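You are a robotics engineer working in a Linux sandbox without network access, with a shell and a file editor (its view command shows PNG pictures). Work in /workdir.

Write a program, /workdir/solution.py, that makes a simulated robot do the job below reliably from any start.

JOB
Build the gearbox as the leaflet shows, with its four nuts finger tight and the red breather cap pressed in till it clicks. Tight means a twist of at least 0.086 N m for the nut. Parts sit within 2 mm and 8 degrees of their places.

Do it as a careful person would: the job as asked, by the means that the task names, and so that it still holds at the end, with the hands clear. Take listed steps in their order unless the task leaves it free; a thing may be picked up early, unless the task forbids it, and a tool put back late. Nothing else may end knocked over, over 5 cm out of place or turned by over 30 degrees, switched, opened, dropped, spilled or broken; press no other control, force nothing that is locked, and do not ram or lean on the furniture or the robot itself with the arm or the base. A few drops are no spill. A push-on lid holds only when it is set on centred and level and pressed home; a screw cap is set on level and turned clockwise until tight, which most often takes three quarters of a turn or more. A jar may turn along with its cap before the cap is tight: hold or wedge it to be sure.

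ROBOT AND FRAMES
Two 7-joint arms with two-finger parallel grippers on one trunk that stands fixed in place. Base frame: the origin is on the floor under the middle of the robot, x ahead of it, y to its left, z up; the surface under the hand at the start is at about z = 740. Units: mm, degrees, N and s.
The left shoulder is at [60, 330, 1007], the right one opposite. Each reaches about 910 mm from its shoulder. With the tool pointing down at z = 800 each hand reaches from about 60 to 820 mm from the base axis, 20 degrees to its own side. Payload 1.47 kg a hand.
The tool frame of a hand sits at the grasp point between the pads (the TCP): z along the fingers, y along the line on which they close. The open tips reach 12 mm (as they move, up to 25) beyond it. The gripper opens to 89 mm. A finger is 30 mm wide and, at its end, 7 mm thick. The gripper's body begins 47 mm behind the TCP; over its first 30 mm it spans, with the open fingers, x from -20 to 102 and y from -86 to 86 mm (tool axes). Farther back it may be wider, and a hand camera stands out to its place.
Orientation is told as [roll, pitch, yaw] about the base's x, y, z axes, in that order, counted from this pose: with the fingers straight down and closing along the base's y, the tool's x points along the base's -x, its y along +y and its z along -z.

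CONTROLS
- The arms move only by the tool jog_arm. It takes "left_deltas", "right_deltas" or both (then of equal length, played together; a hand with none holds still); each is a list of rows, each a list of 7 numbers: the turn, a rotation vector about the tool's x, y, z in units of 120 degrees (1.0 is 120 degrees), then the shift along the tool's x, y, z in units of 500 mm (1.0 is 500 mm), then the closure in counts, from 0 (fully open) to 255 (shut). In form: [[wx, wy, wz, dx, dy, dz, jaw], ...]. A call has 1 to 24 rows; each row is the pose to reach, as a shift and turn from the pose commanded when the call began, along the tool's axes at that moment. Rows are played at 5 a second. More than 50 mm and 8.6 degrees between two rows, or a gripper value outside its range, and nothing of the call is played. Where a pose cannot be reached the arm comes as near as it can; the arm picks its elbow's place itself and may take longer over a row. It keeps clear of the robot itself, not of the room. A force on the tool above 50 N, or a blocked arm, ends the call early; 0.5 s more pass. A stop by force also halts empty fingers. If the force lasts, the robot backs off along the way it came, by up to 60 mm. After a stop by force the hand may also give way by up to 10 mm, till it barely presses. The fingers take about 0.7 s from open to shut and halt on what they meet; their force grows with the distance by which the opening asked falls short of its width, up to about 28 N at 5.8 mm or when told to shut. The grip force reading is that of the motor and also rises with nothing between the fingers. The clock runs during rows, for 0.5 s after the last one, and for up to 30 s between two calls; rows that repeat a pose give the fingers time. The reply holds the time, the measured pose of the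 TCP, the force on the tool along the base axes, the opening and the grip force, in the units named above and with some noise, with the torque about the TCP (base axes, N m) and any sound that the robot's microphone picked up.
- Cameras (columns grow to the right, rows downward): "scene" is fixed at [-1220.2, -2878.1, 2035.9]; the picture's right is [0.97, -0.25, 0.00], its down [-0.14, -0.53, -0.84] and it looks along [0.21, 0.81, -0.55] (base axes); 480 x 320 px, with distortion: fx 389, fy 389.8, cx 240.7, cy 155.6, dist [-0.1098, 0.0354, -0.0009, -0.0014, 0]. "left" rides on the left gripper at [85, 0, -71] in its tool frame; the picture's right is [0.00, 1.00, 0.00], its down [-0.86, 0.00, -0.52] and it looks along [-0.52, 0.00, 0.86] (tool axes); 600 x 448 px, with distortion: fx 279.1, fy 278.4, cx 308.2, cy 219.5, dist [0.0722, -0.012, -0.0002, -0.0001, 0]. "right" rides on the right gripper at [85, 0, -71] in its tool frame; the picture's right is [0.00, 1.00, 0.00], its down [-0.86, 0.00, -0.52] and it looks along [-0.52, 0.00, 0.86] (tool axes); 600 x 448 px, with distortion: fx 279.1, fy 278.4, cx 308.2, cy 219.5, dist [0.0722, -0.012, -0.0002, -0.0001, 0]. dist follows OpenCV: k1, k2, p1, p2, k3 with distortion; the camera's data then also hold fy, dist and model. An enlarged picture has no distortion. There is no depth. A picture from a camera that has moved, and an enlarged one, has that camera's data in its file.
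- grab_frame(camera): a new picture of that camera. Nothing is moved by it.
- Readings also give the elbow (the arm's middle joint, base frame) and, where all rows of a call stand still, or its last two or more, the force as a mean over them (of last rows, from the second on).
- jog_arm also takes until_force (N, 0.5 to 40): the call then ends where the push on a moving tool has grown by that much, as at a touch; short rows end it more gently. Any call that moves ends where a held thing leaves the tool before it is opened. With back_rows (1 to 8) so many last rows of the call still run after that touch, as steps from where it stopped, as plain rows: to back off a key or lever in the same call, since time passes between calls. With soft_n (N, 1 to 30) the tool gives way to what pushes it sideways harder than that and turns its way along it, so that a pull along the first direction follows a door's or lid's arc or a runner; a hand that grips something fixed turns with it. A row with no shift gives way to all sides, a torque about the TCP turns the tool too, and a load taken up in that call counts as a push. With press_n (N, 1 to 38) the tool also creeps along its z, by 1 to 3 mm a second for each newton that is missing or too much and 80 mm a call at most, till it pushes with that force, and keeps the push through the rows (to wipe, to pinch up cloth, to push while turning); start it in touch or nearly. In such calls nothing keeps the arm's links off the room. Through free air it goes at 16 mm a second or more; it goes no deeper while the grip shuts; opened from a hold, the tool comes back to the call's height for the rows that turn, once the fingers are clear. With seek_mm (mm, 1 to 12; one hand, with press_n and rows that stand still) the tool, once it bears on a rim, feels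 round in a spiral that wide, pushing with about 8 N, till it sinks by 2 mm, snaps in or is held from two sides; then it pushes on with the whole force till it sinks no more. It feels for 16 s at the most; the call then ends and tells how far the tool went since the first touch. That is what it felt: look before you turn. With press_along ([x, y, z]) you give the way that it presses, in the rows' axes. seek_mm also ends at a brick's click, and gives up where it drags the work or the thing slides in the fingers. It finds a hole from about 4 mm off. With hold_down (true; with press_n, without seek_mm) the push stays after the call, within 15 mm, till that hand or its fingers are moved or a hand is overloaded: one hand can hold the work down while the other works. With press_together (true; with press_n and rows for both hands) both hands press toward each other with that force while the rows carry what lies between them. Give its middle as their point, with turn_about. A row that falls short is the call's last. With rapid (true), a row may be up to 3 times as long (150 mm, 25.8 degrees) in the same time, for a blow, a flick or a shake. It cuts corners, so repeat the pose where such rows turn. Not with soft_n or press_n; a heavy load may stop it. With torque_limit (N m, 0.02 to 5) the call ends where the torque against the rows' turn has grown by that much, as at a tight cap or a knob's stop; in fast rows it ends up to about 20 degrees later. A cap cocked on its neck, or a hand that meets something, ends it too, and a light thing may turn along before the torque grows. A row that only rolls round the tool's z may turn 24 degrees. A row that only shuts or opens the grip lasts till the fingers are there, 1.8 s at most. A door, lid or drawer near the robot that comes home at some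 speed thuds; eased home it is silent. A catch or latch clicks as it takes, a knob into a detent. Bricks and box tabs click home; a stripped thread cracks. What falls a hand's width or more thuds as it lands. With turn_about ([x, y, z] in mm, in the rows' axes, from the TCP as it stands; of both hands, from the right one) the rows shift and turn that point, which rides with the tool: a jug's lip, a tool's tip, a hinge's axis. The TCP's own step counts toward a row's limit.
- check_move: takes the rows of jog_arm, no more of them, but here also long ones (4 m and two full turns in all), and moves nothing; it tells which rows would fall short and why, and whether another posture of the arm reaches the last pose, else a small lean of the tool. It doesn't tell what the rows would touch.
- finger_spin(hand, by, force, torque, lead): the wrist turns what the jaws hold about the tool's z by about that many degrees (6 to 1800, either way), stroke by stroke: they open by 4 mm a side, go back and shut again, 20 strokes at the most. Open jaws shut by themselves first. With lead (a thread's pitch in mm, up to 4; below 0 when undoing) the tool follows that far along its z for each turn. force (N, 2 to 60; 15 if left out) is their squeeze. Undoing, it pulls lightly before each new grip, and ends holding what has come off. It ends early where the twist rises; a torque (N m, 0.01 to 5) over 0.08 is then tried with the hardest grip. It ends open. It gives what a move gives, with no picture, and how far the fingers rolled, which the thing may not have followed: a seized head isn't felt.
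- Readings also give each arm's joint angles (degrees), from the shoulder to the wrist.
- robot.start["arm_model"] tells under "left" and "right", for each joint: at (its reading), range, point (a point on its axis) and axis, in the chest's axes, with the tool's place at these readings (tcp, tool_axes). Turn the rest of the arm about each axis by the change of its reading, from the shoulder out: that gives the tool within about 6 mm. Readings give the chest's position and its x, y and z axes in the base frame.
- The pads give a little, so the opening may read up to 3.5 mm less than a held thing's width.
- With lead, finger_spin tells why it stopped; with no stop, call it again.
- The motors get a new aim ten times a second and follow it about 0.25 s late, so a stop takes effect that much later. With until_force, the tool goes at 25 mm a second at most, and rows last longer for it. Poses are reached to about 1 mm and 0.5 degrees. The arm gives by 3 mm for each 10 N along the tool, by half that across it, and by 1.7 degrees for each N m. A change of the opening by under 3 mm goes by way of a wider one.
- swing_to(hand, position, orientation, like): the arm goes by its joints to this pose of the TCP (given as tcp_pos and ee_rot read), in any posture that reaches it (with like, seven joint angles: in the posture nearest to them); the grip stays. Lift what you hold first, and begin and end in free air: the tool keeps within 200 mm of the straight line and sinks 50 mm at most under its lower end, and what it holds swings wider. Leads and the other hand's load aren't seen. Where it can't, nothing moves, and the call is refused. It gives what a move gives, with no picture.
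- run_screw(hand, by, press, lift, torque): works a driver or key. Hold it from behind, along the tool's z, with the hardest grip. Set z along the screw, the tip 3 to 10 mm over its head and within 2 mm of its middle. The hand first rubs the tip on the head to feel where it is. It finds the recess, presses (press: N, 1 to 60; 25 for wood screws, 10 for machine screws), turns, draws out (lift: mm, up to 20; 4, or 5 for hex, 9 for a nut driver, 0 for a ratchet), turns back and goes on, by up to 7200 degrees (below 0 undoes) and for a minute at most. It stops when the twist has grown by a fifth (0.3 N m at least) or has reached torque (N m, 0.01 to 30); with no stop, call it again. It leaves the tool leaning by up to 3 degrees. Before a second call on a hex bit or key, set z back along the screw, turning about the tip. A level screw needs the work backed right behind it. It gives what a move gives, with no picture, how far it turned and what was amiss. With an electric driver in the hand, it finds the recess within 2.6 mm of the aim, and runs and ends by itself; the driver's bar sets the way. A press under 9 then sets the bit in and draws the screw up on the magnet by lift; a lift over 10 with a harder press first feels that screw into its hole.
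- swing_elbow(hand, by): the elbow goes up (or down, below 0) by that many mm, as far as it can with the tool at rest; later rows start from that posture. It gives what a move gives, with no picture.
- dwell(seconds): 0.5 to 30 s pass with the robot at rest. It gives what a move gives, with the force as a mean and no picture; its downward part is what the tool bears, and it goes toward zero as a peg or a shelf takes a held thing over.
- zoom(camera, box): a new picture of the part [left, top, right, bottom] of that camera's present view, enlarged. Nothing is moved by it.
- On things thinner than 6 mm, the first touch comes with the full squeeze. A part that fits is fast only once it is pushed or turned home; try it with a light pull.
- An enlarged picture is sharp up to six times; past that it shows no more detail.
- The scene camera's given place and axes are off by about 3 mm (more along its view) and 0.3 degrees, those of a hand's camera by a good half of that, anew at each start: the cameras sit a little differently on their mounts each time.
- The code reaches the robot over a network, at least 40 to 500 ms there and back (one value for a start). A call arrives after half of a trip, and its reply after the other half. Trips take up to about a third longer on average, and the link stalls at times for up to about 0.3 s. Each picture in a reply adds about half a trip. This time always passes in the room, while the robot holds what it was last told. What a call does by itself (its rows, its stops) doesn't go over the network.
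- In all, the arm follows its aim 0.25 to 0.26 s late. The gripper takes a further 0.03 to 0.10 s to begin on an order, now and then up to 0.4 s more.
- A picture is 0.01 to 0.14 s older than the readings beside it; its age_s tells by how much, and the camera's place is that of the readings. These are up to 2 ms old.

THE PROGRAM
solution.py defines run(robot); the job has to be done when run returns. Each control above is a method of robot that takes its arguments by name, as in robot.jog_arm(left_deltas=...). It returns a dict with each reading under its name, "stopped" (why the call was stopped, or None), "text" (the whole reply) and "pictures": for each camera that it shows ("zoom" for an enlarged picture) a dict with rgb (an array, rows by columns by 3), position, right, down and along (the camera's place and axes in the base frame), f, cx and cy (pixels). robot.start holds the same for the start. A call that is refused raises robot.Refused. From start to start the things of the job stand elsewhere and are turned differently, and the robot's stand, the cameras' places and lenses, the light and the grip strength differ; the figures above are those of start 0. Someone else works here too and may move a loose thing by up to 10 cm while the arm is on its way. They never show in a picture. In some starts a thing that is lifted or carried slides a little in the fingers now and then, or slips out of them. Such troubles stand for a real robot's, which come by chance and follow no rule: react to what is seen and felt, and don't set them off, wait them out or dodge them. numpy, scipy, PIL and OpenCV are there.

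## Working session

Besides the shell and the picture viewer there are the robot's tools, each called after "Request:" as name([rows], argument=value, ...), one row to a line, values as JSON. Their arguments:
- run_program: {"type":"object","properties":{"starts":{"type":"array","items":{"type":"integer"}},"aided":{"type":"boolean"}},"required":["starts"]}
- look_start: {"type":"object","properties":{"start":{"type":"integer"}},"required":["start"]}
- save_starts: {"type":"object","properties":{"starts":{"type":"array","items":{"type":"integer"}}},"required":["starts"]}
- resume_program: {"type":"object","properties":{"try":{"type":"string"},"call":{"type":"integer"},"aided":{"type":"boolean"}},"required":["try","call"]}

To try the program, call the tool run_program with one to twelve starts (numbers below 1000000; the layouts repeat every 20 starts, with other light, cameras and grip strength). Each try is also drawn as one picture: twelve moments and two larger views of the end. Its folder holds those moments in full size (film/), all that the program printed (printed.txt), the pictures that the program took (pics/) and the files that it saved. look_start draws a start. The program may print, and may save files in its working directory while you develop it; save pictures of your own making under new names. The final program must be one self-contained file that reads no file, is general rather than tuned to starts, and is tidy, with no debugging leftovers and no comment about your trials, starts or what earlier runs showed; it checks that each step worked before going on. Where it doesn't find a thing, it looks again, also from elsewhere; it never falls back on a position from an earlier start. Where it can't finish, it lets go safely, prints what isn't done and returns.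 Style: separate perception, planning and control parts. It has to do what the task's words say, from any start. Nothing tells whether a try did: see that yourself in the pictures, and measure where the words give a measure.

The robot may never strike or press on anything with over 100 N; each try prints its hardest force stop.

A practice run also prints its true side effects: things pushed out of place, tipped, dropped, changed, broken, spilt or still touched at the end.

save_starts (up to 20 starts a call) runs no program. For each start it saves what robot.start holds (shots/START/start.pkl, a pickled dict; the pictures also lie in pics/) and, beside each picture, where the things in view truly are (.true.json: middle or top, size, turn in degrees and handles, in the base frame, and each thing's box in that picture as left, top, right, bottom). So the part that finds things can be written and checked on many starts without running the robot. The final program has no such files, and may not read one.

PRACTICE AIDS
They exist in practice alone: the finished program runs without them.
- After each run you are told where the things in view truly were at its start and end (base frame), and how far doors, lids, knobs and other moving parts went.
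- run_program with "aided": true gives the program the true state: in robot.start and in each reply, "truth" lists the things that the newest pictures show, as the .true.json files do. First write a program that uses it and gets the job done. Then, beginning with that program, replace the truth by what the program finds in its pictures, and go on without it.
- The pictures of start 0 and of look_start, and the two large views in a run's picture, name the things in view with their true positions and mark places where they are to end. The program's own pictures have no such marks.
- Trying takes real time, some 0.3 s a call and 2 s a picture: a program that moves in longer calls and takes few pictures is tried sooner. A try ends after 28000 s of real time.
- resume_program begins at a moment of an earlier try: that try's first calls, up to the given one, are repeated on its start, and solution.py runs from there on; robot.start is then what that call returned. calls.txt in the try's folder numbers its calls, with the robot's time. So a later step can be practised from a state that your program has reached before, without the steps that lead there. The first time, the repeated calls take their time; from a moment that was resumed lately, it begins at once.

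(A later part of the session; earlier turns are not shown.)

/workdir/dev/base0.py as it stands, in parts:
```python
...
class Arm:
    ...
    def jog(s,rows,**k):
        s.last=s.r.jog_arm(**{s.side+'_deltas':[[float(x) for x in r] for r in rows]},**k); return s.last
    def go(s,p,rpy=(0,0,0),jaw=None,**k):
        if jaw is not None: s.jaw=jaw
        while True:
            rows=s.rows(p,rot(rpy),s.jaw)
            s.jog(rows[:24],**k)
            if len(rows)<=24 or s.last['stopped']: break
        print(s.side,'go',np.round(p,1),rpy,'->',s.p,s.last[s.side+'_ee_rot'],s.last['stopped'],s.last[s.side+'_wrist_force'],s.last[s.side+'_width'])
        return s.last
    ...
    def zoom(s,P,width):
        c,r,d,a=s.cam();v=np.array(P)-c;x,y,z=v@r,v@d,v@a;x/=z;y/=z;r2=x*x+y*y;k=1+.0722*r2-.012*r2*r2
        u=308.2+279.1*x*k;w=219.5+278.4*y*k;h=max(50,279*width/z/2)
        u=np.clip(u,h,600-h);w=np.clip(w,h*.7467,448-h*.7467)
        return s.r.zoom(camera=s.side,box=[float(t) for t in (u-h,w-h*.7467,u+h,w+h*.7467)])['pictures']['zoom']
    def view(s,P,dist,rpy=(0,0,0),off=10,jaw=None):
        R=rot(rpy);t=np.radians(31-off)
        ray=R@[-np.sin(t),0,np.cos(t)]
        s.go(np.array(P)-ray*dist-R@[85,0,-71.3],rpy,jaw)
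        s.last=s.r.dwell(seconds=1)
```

View /workdir/view/a.png

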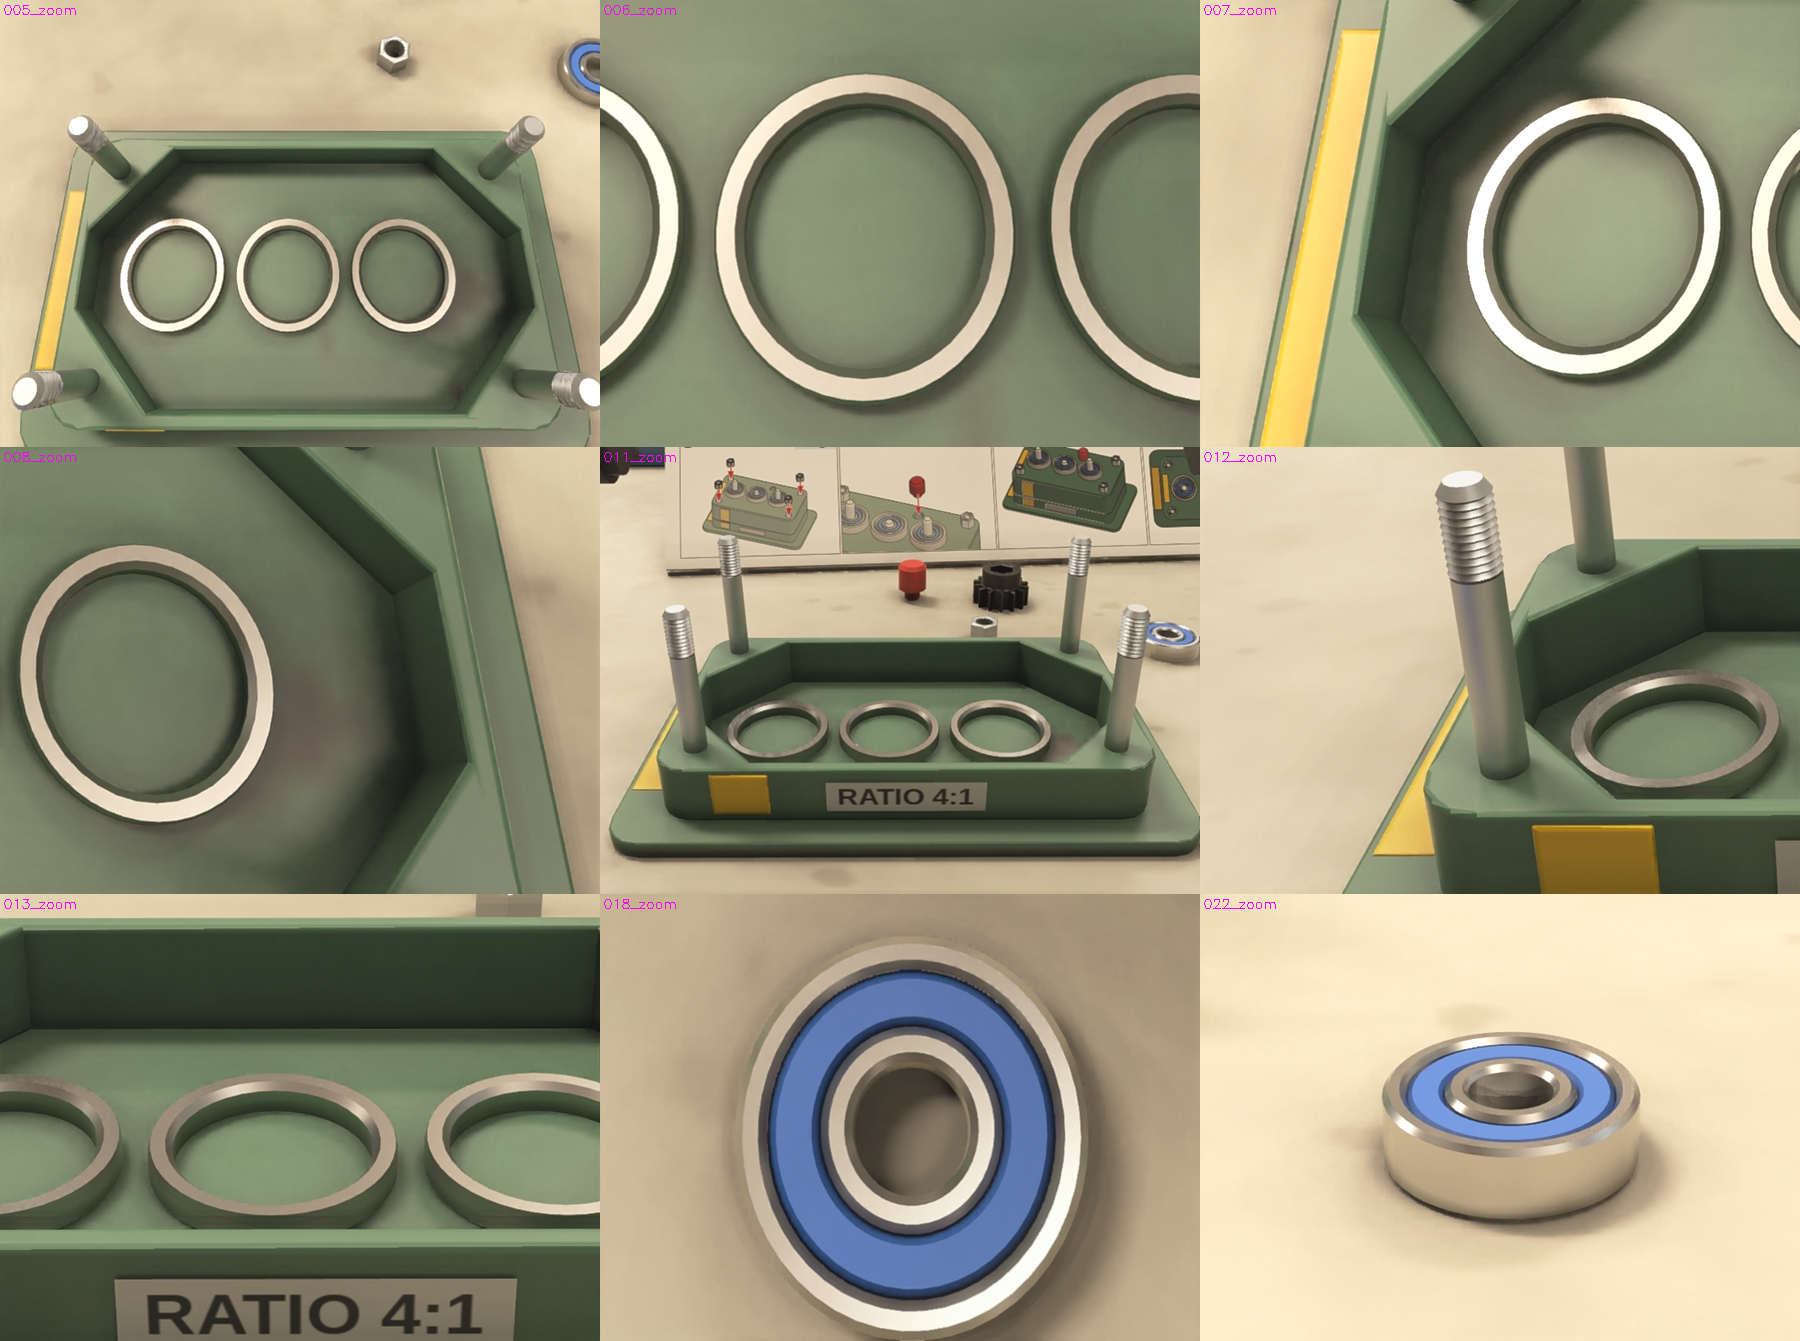

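View /workdir/view/b.png

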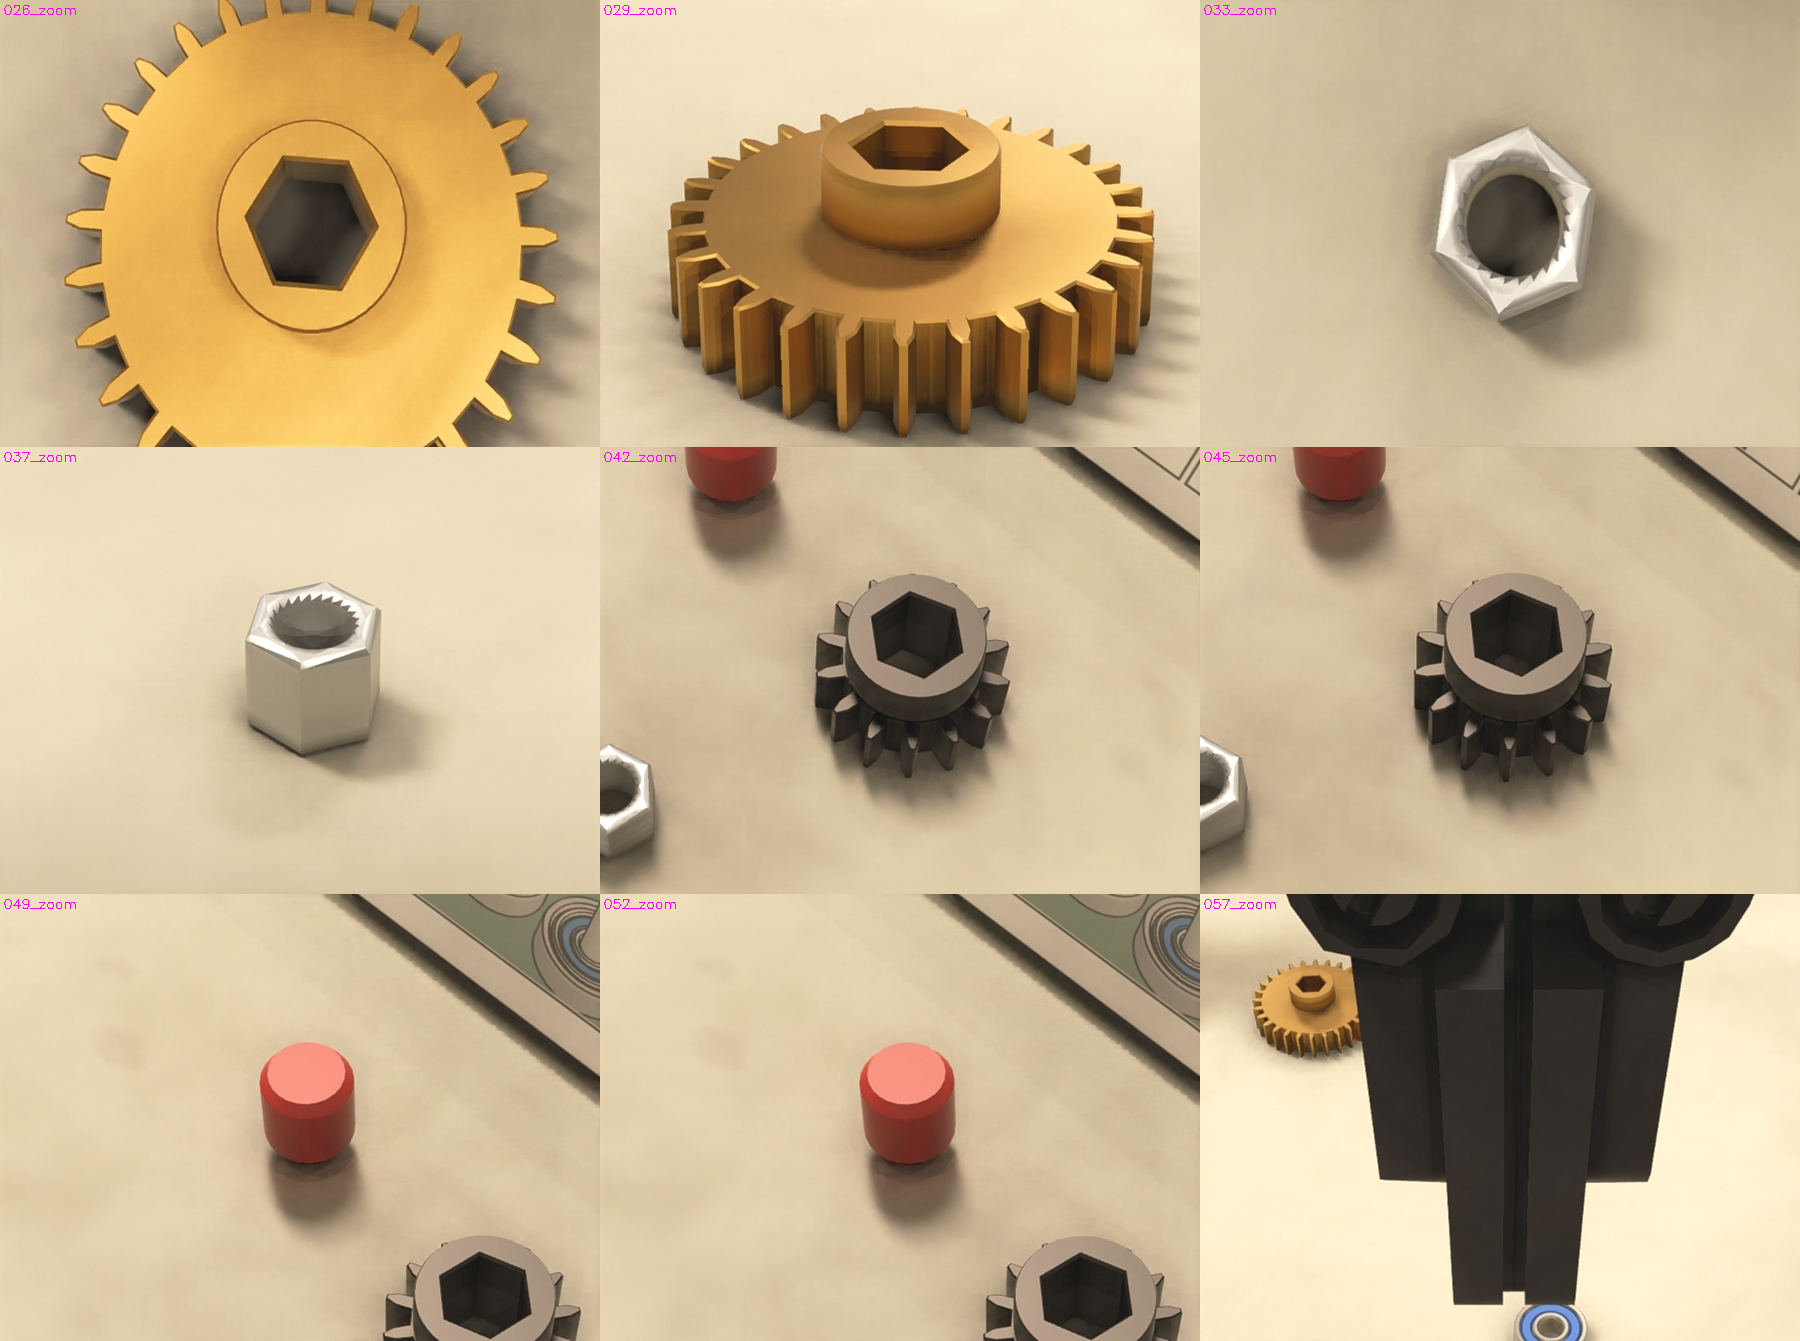

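View /workdir/view/c.png

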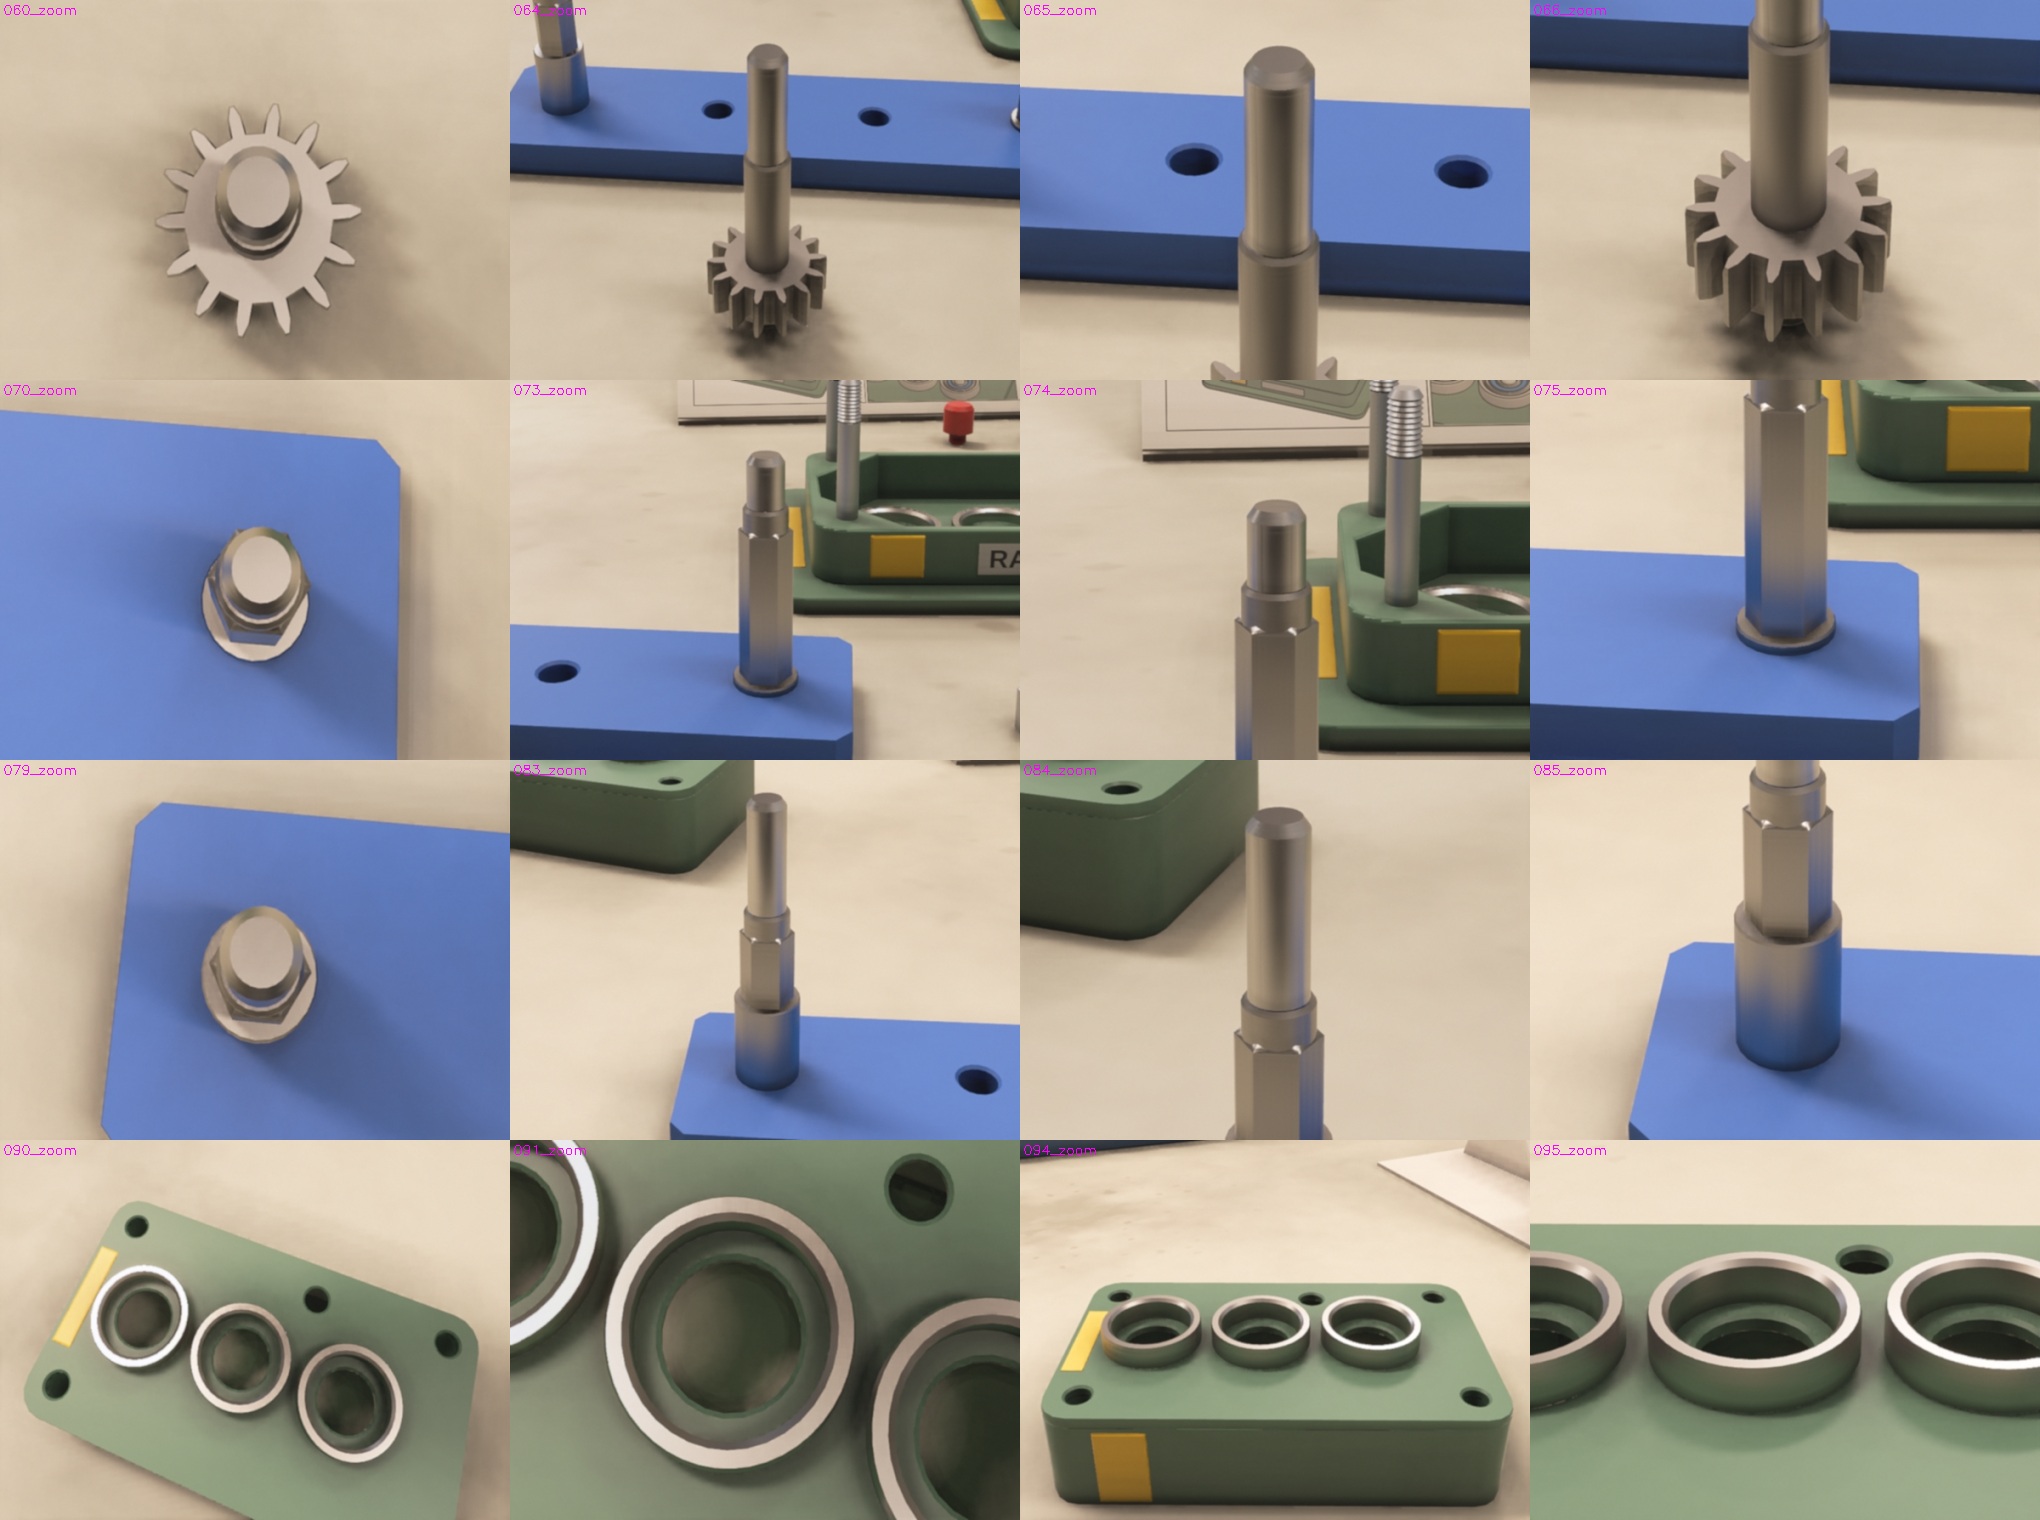

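```bash
cd /workdir; python3 - <<'E'
import json,numpy as np
for s in range(20):
    th={}
    for c in ['left','right','scene']:
        for t in json.load(open(f'shots/{s}/pics/000_{c}.true.json'))['things']:
            th[(t['name'],tuple(t['centre']))]=t
    o=[]
    for (n,c) in th:
        d=min(np.hypot(c[0]-60,c[1]-330),np.hypot(c[0]-60,c[1]+330))
        if d>680 or d<260: o.append((n,c[:2],round(d)))
    print(s,o)
E
cat dev/base0.py > solution.py; cat >> solution.py <<'E'
def run(robot):
    R=Arm(robot,'right');L=Arm(robot,'left')
    key=round(robot.start['left_tcp_pos'][1])
    C={188:[550,50,755],215:[550,50,755],183:[400,-50,755]}[key]
    C=np.array(C,float)
    log=[]
    def pic(A,P,w,tag):
        p=A.zoom(P,w) if w else robot.grab_frame(camera=A.side)['pictures'][A.side]
        log.append((tag,A.side,{k:v for k,v in A.last.items() if k!='pictures'},p))
    L.go([400,400,1050])
    for A,sg in ((R,-1),(L,1)):
        for x,y in ((320,120),(320,380),(550,380),(550,120)):
            A.go([x,sg*y,965],(0,12,sg*(10 if y>300 else 0)));A.last=robot.dwell(seconds=.5);pic(A,0,0,'survey')
        for yaw,dist,off in ((0,200,15),(0,300,0),(80,200,15),(170,220,20),(250,220,20)):
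            A.view(C,dist,(0,0,sg*yaw),off=off);pic(A,C,150,'cal')
        A.go(A.p+[0,0,50],(0,0,sg*120))
        A.go([400,sg*400,1050],(0,0,sg*20))
    if key==188:
        A=R
        for T in ([450,-260,850],[430,-250,800]):
            A.go(T)
            for i in range(4):
                A.last=robot.dwell(seconds=.5);print('  ',A.last['clock'],A.p,A.last['right_ee_rot'],A.last['right_wrist_force'])
            for i in range(4):
                A.go(T)
                A.last=robot.dwell(seconds=.5);print('  ',A.last['clock'],A.p,A.last['right_ee_rot'],A.last['right_wrist_force'])
        for jaw in (0,85,170,200,230,255):
            A.go([430,-250,772],jaw=jaw);A.last=robot.dwell(seconds=.5)
            r=A.jog([[0,0,0,0,0,k/500,jaw] for k in range(1,25)],until_force=3)
            print(jaw,r['clock'],r['stopped'],A.p,r['right_wrist_force'],r['right_width'])
            r=A.last=robot.dwell(seconds=.5)
            print(jaw,A.p,r['right_wrist_force'],r['right_width'])
            r=A.jog([[0,0,0,0,0,1.5/500,jaw]]*3)
            print(jaw,A.p,r['right_wrist_force'],r['right_width'])
        print(r['text'])
        R.go([430,-150,950],(0,0,0),jaw=0)
        print(robot.check_move(right_deltas=[[0,0,0,-.3,0,0,0],[0,0,0,-.8,0,.3,0]]))
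        print(robot.check_move(right_deltas=[[0,0,0,-.3,0,0,0]]))
        print(robot.check_move(right_deltas=[[0,0,-1,0,0,0,0]]))
        L.go([430,300,1000],(0,0,130));L.go([430,250,1000],(0,0,270))
        L.go([430,150,1020],(0,-55,270))
        for yaw,jaw in ((0,170),(-90,0),(-90,150),(-90,220)):
            R.go([430,-150,950],(0,0,yaw),jaw=jaw);L.last=R.last=robot.dwell(seconds=1)
            pic(L,R.p+[0,0,75],330,'hand')
    pickle.dump(log,open('log.pkl','wb'))
E
```

```text
0 [('large gear', (785.0, -308.0), 725), ('small gear', (690.0, -6.0), 708)]
1 [('ball bearing', (696.0, 69.0), 687), ('ball bearing', (707.0, -63.0), 700)]
2 []
3 [('large gear', (691.0, 21.0), 703)]
4 []
5 []
6 [('nut', (699.0, -75.0), 688)]
7 [('ball bearing', (777.0, -314.0), 717), ('nut', (742.0, 4.0), 756)]
8 [('pinion shaft', (302.0, 275.0), 248)]
9 [('leaflet', (721.0, -138.0), 688)]
10 [('long shaft', (290.0, 422.0), 248), ('breather cap', (250.0, 175.0), 245)]
11 [('ball bearing', (300.0, -357.0), 242), ('nut', (256.0, -371.0), 200)]
12 []
13 [('long shaft', (276.0, 263.0), 226), ('large gear', (224.0, -170.0), 229)]
14 [('large gear', (746.0, -457.0), 698)]
15 [('large gear', (752.0, -14.0), 761), ('nut', (724.0, -180.0), 681)]
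16 [('ball bearing', (724.0, -479.0), 681)]
17 [('ball bearing', (833.0, -180.0), 787), ('large gear', (794.0, -266.0), 737)]
18 []
19 []
```

Request:
run_program(starts=[0,1,9])

```text
start 0: the program ran to its end; ended at 174 s after 134 calls; force stops 0; side effects: none; picture: runs/005_start0/film.png
truly, at the start (base frame, mm): ball bearing middle [647.0, -216.0, 744.0], turned 9.0 degrees; ball bearing middle [632.0, -80.0, 744.0], turned -167.0 degrees; ball bearing middle [459.0, -100.0, 744.0], turned -138.0 degrees; ball bearing middle [570.0, -125.0, 744.0], turned -53.0 degrees; ball bearing middle [588.0, -420.0, 744.0], turned -32.0 degrees; ball bearing middle [481.0, -191.0, 744.0], turned -95.0 degrees; pinion shaft middle [361.0, 238.0, 782.0], turned 67.0 degrees; short shaft middle [433.0, 145.0, 779.0], turned -94.0 degrees; long shaft middle [446.0, 310.0, 787.0], turned -94.0 degrees; large gear middle [785.0, -308.0, 750.0], turned 35.0 degrees; small gear middle [690.0, -6.0, 750.0], turned 174.0 degrees; large gear middle [531.0, -333.0, 750.0], turned 146.0 degrees; gearbox cover middle [657.0, 401.0, 763.0], turned -110.0 degrees; nut middle [429.0, 73.0, 746.0], turned -173.0 degrees; nut middle [640.0, 9.0, 746.0], turned 50.0 degrees; nut middle [379.0, -331.0, 746.0], turned -11.0 degrees
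truly, at the end (base frame, mm): ball bearing middle [647.0, -216.0, 744.0], turned 9.0 degrees; ball bearing middle [632.0, -80.0, 744.0], turned -167.0 degrees; ball bearing middle [459.0, -100.0, 744.0], turned -138.0 degrees; ball bearing middle [570.0, -125.0, 744.0], turned -53.0 degrees; ball bearing middle [588.0, -420.0, 744.0], turned -32.0 degrees; ball bearing middle [481.0, -191.0, 744.0], turned -95.0 degrees; short shaft middle [433.0, 145.0, 779.0], turned -94.0 degrees; long shaft middle [446.0, 310.0, 787.0], turned -94.0 degrees; large gear middle [785.0, -308.0, 750.0], turned 35.0 degrees; small gear middle [690.0, -6.0, 750.0], turned 174.0 degrees; large gear middle [531.0, -333.0, 750.0], turned 146.0 degrees; gearbox cover middle [657.0, 401.0, 763.0], turned -110.0 degrees; nut middle [429.0, 73.0, 746.0], turned -173.0 degrees; nut middle [640.0, 9.0, 746.0], turned 50.0 degrees; nut middle [379.0, -331.0, 746.0], turned -11.0 degrees; nut middle [443.0, -250.0, 746.0], turned -88.0 degrees
; the commanded pose now lies on the row's line, as far along as the tool got [ 429.9 -249.8  765.3] [-0.8, -0.5, 0.6] 14.8
255 [ 429.8 -249.8  765.3] [0.6, 0.0, 0.5] 14.8
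255 [ 429.5 -249.6  765.3] [0.9, 0.3, 3.5] 14.8
clock: 151.7
left_tcp_pos: [395.5, 400.7, 1047.9]
left_ee_rot: [0.0, -0.1, 20.4]
left_wrist_force: [0.4, -0.8, 0.2]
left_mean force: [-0.05, -0.04, 0.12]
left_ft_torque: [-0.01, 0.0, 0.02]
left_width: 88.6
left_gripper_force: 0.0
left_joint angles: [91.7, -81.1, -46.6, 122.0, -55.7, 119.5, -113.0]
left_elbow: [108.4, 613.1, 1090.7]
right_tcp_pos: [429.5, -249.6, 765.3]
right_ee_rot: [0.0, -0.1, 0.0]
right_wrist_force: [0.9, 0.3, 3.5]
right_mean force: [1.08, -0.42, 2.58]
right_ft_torque: [0.01, -0.03, -0.01]
right_width: 14.8
right_gripper_force: 28.1
right_joint angles: [-91.1, -27.5, 108.6, 144.8, 48.3, 35.8, 157.4]
right_elbow: [111.1, -181.2, 1262.1]
right joints allow a turn about the tool's z of: [30.0, -360.0]
chest position: [-0.1, 0.1, 1006.9]
chest axes: [[1.0, 0.0, 0.0], [0.0, 1.0, 0.0], [0.0, 0.0, 1.0]]
right go [ 430 -150  950] (0, 0, 0) -> [ 427.6 -150.7  949.2] [0.2, 0.1, 0.0] None [-0.1, -0.5, -0.7] 88.6
{'stopped': None, 'text': 'right hand would fall short: row 2 (row 2: joint 7 at its end (1 is at the shoulder); short by 105.0 mm and 0.0 degrees; no clear posture reaches the last pose from here)', 'right hand would fall short': 'row 2 (row 2: joint 7 at its end (1 is at the shoulder); short by 105.0 mm and 0.0 degrees; no clear posture reaches the last pose from here)', 'pictures': {}}
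{'stopped': None, 'text': 'every row is in reach', 'every row is in reach': '', 'pictures': {}}
{'stopped': None, 'text': 'every row is in reach', 'every row is in reach': '', 'pictures': {}}
left go [ 430  300 1000] (0, 0, 130) -> [ 430.2  299.9 1000.1] [0.1, -0.1, 130.5] None [0.2, 0.0, -0.4] 88.6
left go [ 430  250 1000] (0, 0, 270) -> [429.  249.3 999.5] [0.1, 0.3, -90.2] None [0.6, 0.0, 0.5] 88.6
left go [ 430  150 1020] (0, -55, 270) -> [ 430.2  150.3 1020.3] [-0.4, -55.0, -89.7] None [0.9, 0.2, -0.6] 88.6
right go [ 430 -150  950] (0, 0, 0) -> [ 431.2 -150.2  950.2] [-0.2, 0.3, 0.4] None [0.7, 0.2, -0.6] 30.3
right go [ 430 -150  950] (0, 0, -90) -> [ 430.9 -151.7  950.1] [-0.3, 0.0, -29.0] None [-0.1, -0.2, 0.4] 88.8
right go [ 430 -150  950] (0, 0, -90) -> [ 430.9 -152.7  950.6] [-0.1, 0.2, -29.4] None [0.0, 0.1, 0.1] 36.7
right go [ 430 -150  950] (0, 0, -90) -> [ 430.5 -153.7  950.8] [-0.1, 0.2, -29.4] None [0.8, -0.5, 0.3] 11.4

start 1: the program ran to its end; ended at 85 s after 59 calls; force stops 0; side effects: none; picture: runs/005_start1/film.png
truly, at the start (base frame, mm): ball bearing middle [426.0, -76.0, 744.0], turned 143.0 degrees; ball bearing middle [682.0, -162.0, 744.0], turned 123.0 degrees; ball bearing middle [620.0, -100.0, 744.0], turned 48.0 degrees; ball bearing middle [696.0, 69.0, 744.0], turned 67.0 degrees; ball bearing middle [707.0, -63.0, 744.0], turned -72.0 degrees; ball bearing middle [538.0, -111.0, 744.0], turned -94.0 degrees; pinion shaft middle [355.0, 195.0, 782.0], turned 165.0 degrees; short shaft middle [420.0, 215.0, 779.0], turned -98.0 degrees; long shaft middle [443.0, 378.0, 787.0], turned -98.0 degrees; large gear middle [563.0, -194.0, 750.0], turned -167.0 degrees; small gear middle [624.0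, -264.0, 750.0], turned -177.0 degrees; large gear middle [400.0, -361.0, 750.0], turned -34.0 degrees; gearbox cover middle [577.0, 270.0, 763.0], turned -83.0 degrees; nut middle [704.0, 236.0, 746.0], turned 95.0 degrees; nut middle [441.0, -19.0, 746.0], turned 175.0 degrees; nut middle [490.0, -119.0, 746.0], turned 63.0 degrees
truly, at the end (base frame, mm): ball bearing middle [426.0, -76.0, 744.0], turned 143.0 degrees; ball bearing middle [682.0, -162.0, 744.0], turned 123.0 degrees; ball bearing middle [620.0, -100.0, 744.0], turned 48.0 degrees; ball bearing middle [696.0, 69.0, 744.0], turned 67.0 degrees; ball bearing middle [707.0, -63.0, 744.0], turned -72.0 degrees; ball bearing middle [538.0, -111.0, 744.0], turned -94.0 degrees; short shaft middle [420.0, 215.0, 779.0], turned -98.0 degrees; long shaft middle [443.0, 378.0, 787.0], turned -98.0 degrees; large gear middle [563.0, -194.0, 750.0], turned -167.0 degrees; small gear middle [624.0, -264.0, 750.0], turned -177.0 degrees; large gear middle [400.0, -361.0, 750.0], turned -34.0 degrees; gearbox cover middle [577.0, 270.0, 763.0], turned -83.0 degrees; nut middle [704.0, 236.0, 746.0], turned 95.0 degrees; nut middle [441.0, -19.0, 746.0], turned 175.0 degrees; nut middle [490.0, -119.0, 746.0], turned 63.0 degrees; nut middle [554.0, -361.0, 746.0], turned 95.0 degrees
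left go [ 400  400 1050] (0, 0, 0) -> [ 398.9  400.4 1048.9] [-0.1, 0.0, -0.1] None [0.2, -0.3, -0.4] 88.8
right go [ 320 -120  965] (0, 12, 0) -> [ 320.3 -120.6  965.4] [-0.2, 12.0, -0.2] None [-0.2, -0.2, -0.9] 88.9
right go [ 320 -380  965] (0, 12, -10) -> [ 321.3 -378.8  962.8] [0.2, 11.8, -9.9] None [-0.1, 0.7, 0.8] 88.9
right go [ 550 -380  965] (0, 12, -10) -> [ 548.7 -379.8  965. ] [0.2, 12.4, -9.9] None [0.6, 0.6, 0.2] 88.9
right go [ 550 -120  965] (0, 12, 0) -> [ 551.9 -121.5  966.3] [0.1, 11.9, -0.1] None [0.3, -1.4, -0.2] 88.9
right go [579.9  50.  876. ] (0, 0, 0) -> [580.8  49.1 873.1] [-0.3, 0.2, 0.0] None [0.3, 0.3, 0.3] 88.9
right go [480.5  50.  940.9] (0, 0, 0) -> [479.4  48.6 943.1] [0.4, -0.1, 0.0] None [-0.4, 0.5, -0.1] 88.9
right go [555.2  20.6 876. ] (0, 0, -80) -> [554.5  21.7 874.4] [-0.3, -0.1, -79.9] None [0.4, 0.6, -1.5] 88.9
right go [507.6  42.5 899.7] (0, 0, -170) -> [507.1  42.2 898.9] [0.0, 0.2, -170.2] None [-0.5, 0.4, -0.9] 88.9
right go [535.3  90.4 899.7] (0, 0, -250) -> [529.2  78.4 900.9] [-0.1, -0.2, 128.7] None [-0.3, 0.3, 0.9] 88.9
right go [529.1  78.9 950.5] (0, 0, -120) -> [530.   78.6 904.4] [-0.1, -0.1, 136.4] None [-0.1, 0.1, -0.4] 88.9
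right go [ 400 -400 1050] (0, 0, -20) -> [ 399.5 -400.6 1047.9] [0.4, -0.1, -20.0] None [-0.3, 0.7, 0.6] 88.9
left go [320 120 965] (0, 12, 0) -> [319.7 119.3 965.2] [0.6, 11.8, 0.3] None [0.6, 0.6, -0.2] 88.8
left go [320 380 965] (0, 12, 10) -> [320.6 380.7 963.5] [-0.4, 12.3, 9.6] None [0.5, 0.2, -0.5] 88.8
left go [550 380 965] (0, 12, 10) -> [548.2 379.7 966.5] [-0.2, 12.0, 10.1] None [1.2, -0.4, 0.5] 88.8
left go [550 120 965] (0, 12, 0) -> [554.4 121.5 963. ] [0.3, 12.0, 0.3] None [0.4, 0.2, -0.4] 88.8
left go [579.9  50.  876. ] (0, 0, 0) -> [579.   49.2 879.5] [-0.2, 0.2, 0.2] None [-0.1, 0.1, -0.2] 88.8
left go [480.5  50.  940.9] (0, 0, 0) -> [480.   50.  940.7] [0.2, -0.3, -0.5] None [-0.2, 0.4, 0.6] 88.8
left go [555.2  79.4 876. ] (0, 0, 80) -> [555.1  77.7 873.4] [-0.1, 0.1, 80.0] None [0.2, -0.6, 0.2] 88.8
left go [507.6  57.5 899.7] (0, 0, 170) -> [507.3  57.1 901.3] [-0.1, 0.1, 170.1] None [0.0, -0.5, 0.3] 88.8
left go [535.3   9.6 899.7] (0, 0, 250) -> [536.8   9.9 899.1] [-0.1, -0.3, -109.7] None [0.2, -0.6, -0.1] 88.8
left go [536.6   9.9 948.9] (0, 0, 120) -> [535.7  10.6 948.6] [0.1, 0.2, 119.9] None [-0.2, -0.7, -0.1] 88.8
left go [ 400  400 1050] (0, 0, 20) -> [ 399.8  398.8 1053.2] [-0.1, -0.1, 20.3] None [0.1, -0.1, -0.7] 88.8

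start 9: the program ran to its end; ended at 87 s after 59 calls; force stops 0; side effects: none; picture: runs/005_start9/film.png
truly, at the start (base frame, mm): ball bearing middle [479.0, -405.0, 744.0], turned 153.0 degrees; short shaft middle [412.0, 142.0, 779.0], turned -77.0 degrees; long shaft middle [376.0, 303.0, 787.0], turned -77.0 degrees; large gear middle [363.0, -379.0, 750.0], turned -77.0 degrees; small gear middle [506.0, 28.0, 750.0], turned 134.0 degrees; large gear middle [518.0, -259.0, 750.0], turned 123.0 degrees; gearbox cover middle [569.0, 274.0, 763.0], turned -137.0 degrees; nut middle [335.0, -300.0, 746.0], turned 61.0 degrees; nut middle [525.0, -120.0, 746.0], turned 10.0 degrees; breather cap middle [471.0, 135.0, 751.0], turned 67.0 degrees; shaft block middle [394.0, 222.0, 746.0], turned -77.0 degrees; gear case middle [400.0, -50.0, 778.0], turned -90.0 degrees; leaflet middle [721.0, -138.0, 873.0], turned -100.0 degrees
truly, at the end (base frame, mm): ball bearing middle [274.0, -324.0, 744.0], turned -129.0 degrees; ball bearing middle [479.0, -405.0, 744.0], turned 153.0 degrees; ball bearing middle [229.0, -474.0, 744.0], turned 97.0 degrees; short shaft middle [412.0, 142.0, 779.0], turned -77.0 degrees; long shaft middle [376.0, 303.0, 787.0], turned -77.0 degrees; large gear middle [363.0, -379.0, 750.0], turned -77.0 degrees; small gear middle [506.0, 28.0, 750.0], turned 134.0 degrees; large gear middle [518.0, -259.0, 750.0], turned 123.0 degrees; gearbox cover middle [569.0, 274.0, 763.0], turned -137.0 degrees; nut middle [335.0, -300.0, 746.0], turned 61.0 degrees; nut middle [327.0, -219.0, 746.0], turned 152.0 degrees; nut middle [525.0, -120.0, 746.0], turned 10.0 degrees; breather cap middle [471.0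, 135.0, 751.0], turned 67.0 degrees; shaft block middle [394.0, 222.0, 746.0], turned -77.0 degrees
left go [ 400  400 1050] (0, 0, 0) -> [ 400.8  399.8 1049.5] [0.0, 0.0, 0.0] None [-0.5, 0.1, -0.2] 88.7
right go [ 320 -120  965] (0, 12, 0) -> [ 318.9 -118.2  964.1] [0.1, 11.9, -0.2] None [0.5, -0.3, 0.2] 88.6
right go [ 320 -380  965] (0, 12, -10) -> [ 322.2 -382.4  965.9] [0.0, 11.8, -10.0] None [0.4, -0.9, -0.4] 88.6
right go [ 550 -380  965] (0, 12, -10) -> [ 549.  -379.9  965.2] [0.0, 12.1, -10.0] None [0.1, -1.1, 0.3] 88.6
right go [ 550 -120  965] (0, 12, 0) -> [ 550.6 -122.1  965. ] [0.1, 11.9, -0.1] None [-0.1, -0.5, 0.2] 88.6
right go [429.9 -50.  876. ] (0, 0, 0) -> [428.8 -48.1 877. ] [-0.1, 0.4, 0.2] None [0.3, -0.2, 1.1] 88.6
right go [330.5 -50.  940.9] (0, 0, 0) -> [331.1 -50.5 940.9] [0.2, -0.1, 0.2] None [0.0, -0.5, 0.3] 88.6
right go [405.2 -79.4 876. ] (0, 0, -80) -> [405.4 -79.8 875.9] [0.2, 0.1, -80.2] None [-0.8, 0.0, 0.1] 88.6
right go [357.6 -57.5 899.7] (0, 0, -170) -> [356.7 -57.1 899.8] [0.2, 0.2, -170.4] None [-0.4, -0.2, -0.3] 88.6
right go [385.3  -9.6 899.7] (0, 0, -250) -> [386.3  -9.2 898.9] [0.2, 0.0, 109.8] None [0.2, -1.0, -0.2] 88.6
right go [386.1  -9.3 948.9] (0, 0, -120) -> [385.4  -9.1 949.2] [0.0, 0.2, -119.8] None [0.7, -1.2, 0.3] 88.6
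right go [ 400 -400 1050] (0, 0, -20) -> [ 399.5 -400.7 1049.9] [-0.2, 0.2, -19.9] None [0.0, 0.3, 0.5] 88.6
left go [320 120 965] (0, 12, 0) -> [319.2 121.1 965.1] [-0.2, 12.0, 0.0] None [0.9, 1.0, -0.1] 88.7
left go [320 380 965] (0, 12, 10) -> [320.7 379.5 964.9] [0.4, 12.0, 10.0] None [0.1, -0.3, -0.2] 88.7
left go [550 380 965] (0, 12, 10) -> [548.8 379.9 966.3] [-0.3, 12.0, 9.9] None [-0.3, -0.3, 0.5] 88.7
left go [550 120 965] (0, 12, 0) -> [551.  119.8 964.7] [0.6, 12.1, 0.3] None [1.1, 0.7, 0.2] 88.7
left go [429.9 -50.  876. ] (0, 0, 0) -> [429.9 -48.1 876.4] [-0.1, 0.1, -0.1] None [0.7, 0.8, -0.1] 88.7
left go [330.5 -50.  940.9] (0, 0, 0) -> [330.1 -50.8 940.9] [0.0, -0.4, 0.1] None [0.3, -0.4, -0.3] 88.7
left go [405.2 -20.6 876. ] (0, 0, 80) -> [405.  -20.1 874.9] [0.1, 0.2, 80.2] None [0.1, -1.1, -0.1] 88.7
left go [357.6 -42.5 899.7] (0, 0, 170) -> [357.5 -43.3 899.3] [-0.2, 0.2, 170.3] None [0.0, -0.1, -0.4] 88.7
left go [385.3 -90.4 899.7] (0, 0, 250) -> [385.4 -90.  899.6] [-0.4, -0.1, -109.9] None [-0.9, 0.0, -0.1] 88.7
left go [384.9 -90.  949.5] (0, 0, 120) -> [385.8 -89.2 950. ] [-0.1, 0.2, 119.9] None [-0.7, 1.2, -0.9] 88.7
left go [ 400  400 1050] (0, 0, 20) -> [ 397.6  400.4 1052.2] [-0.1, 0.0, 20.2] None [0.8, 0.0, -0.2] 88.7
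```

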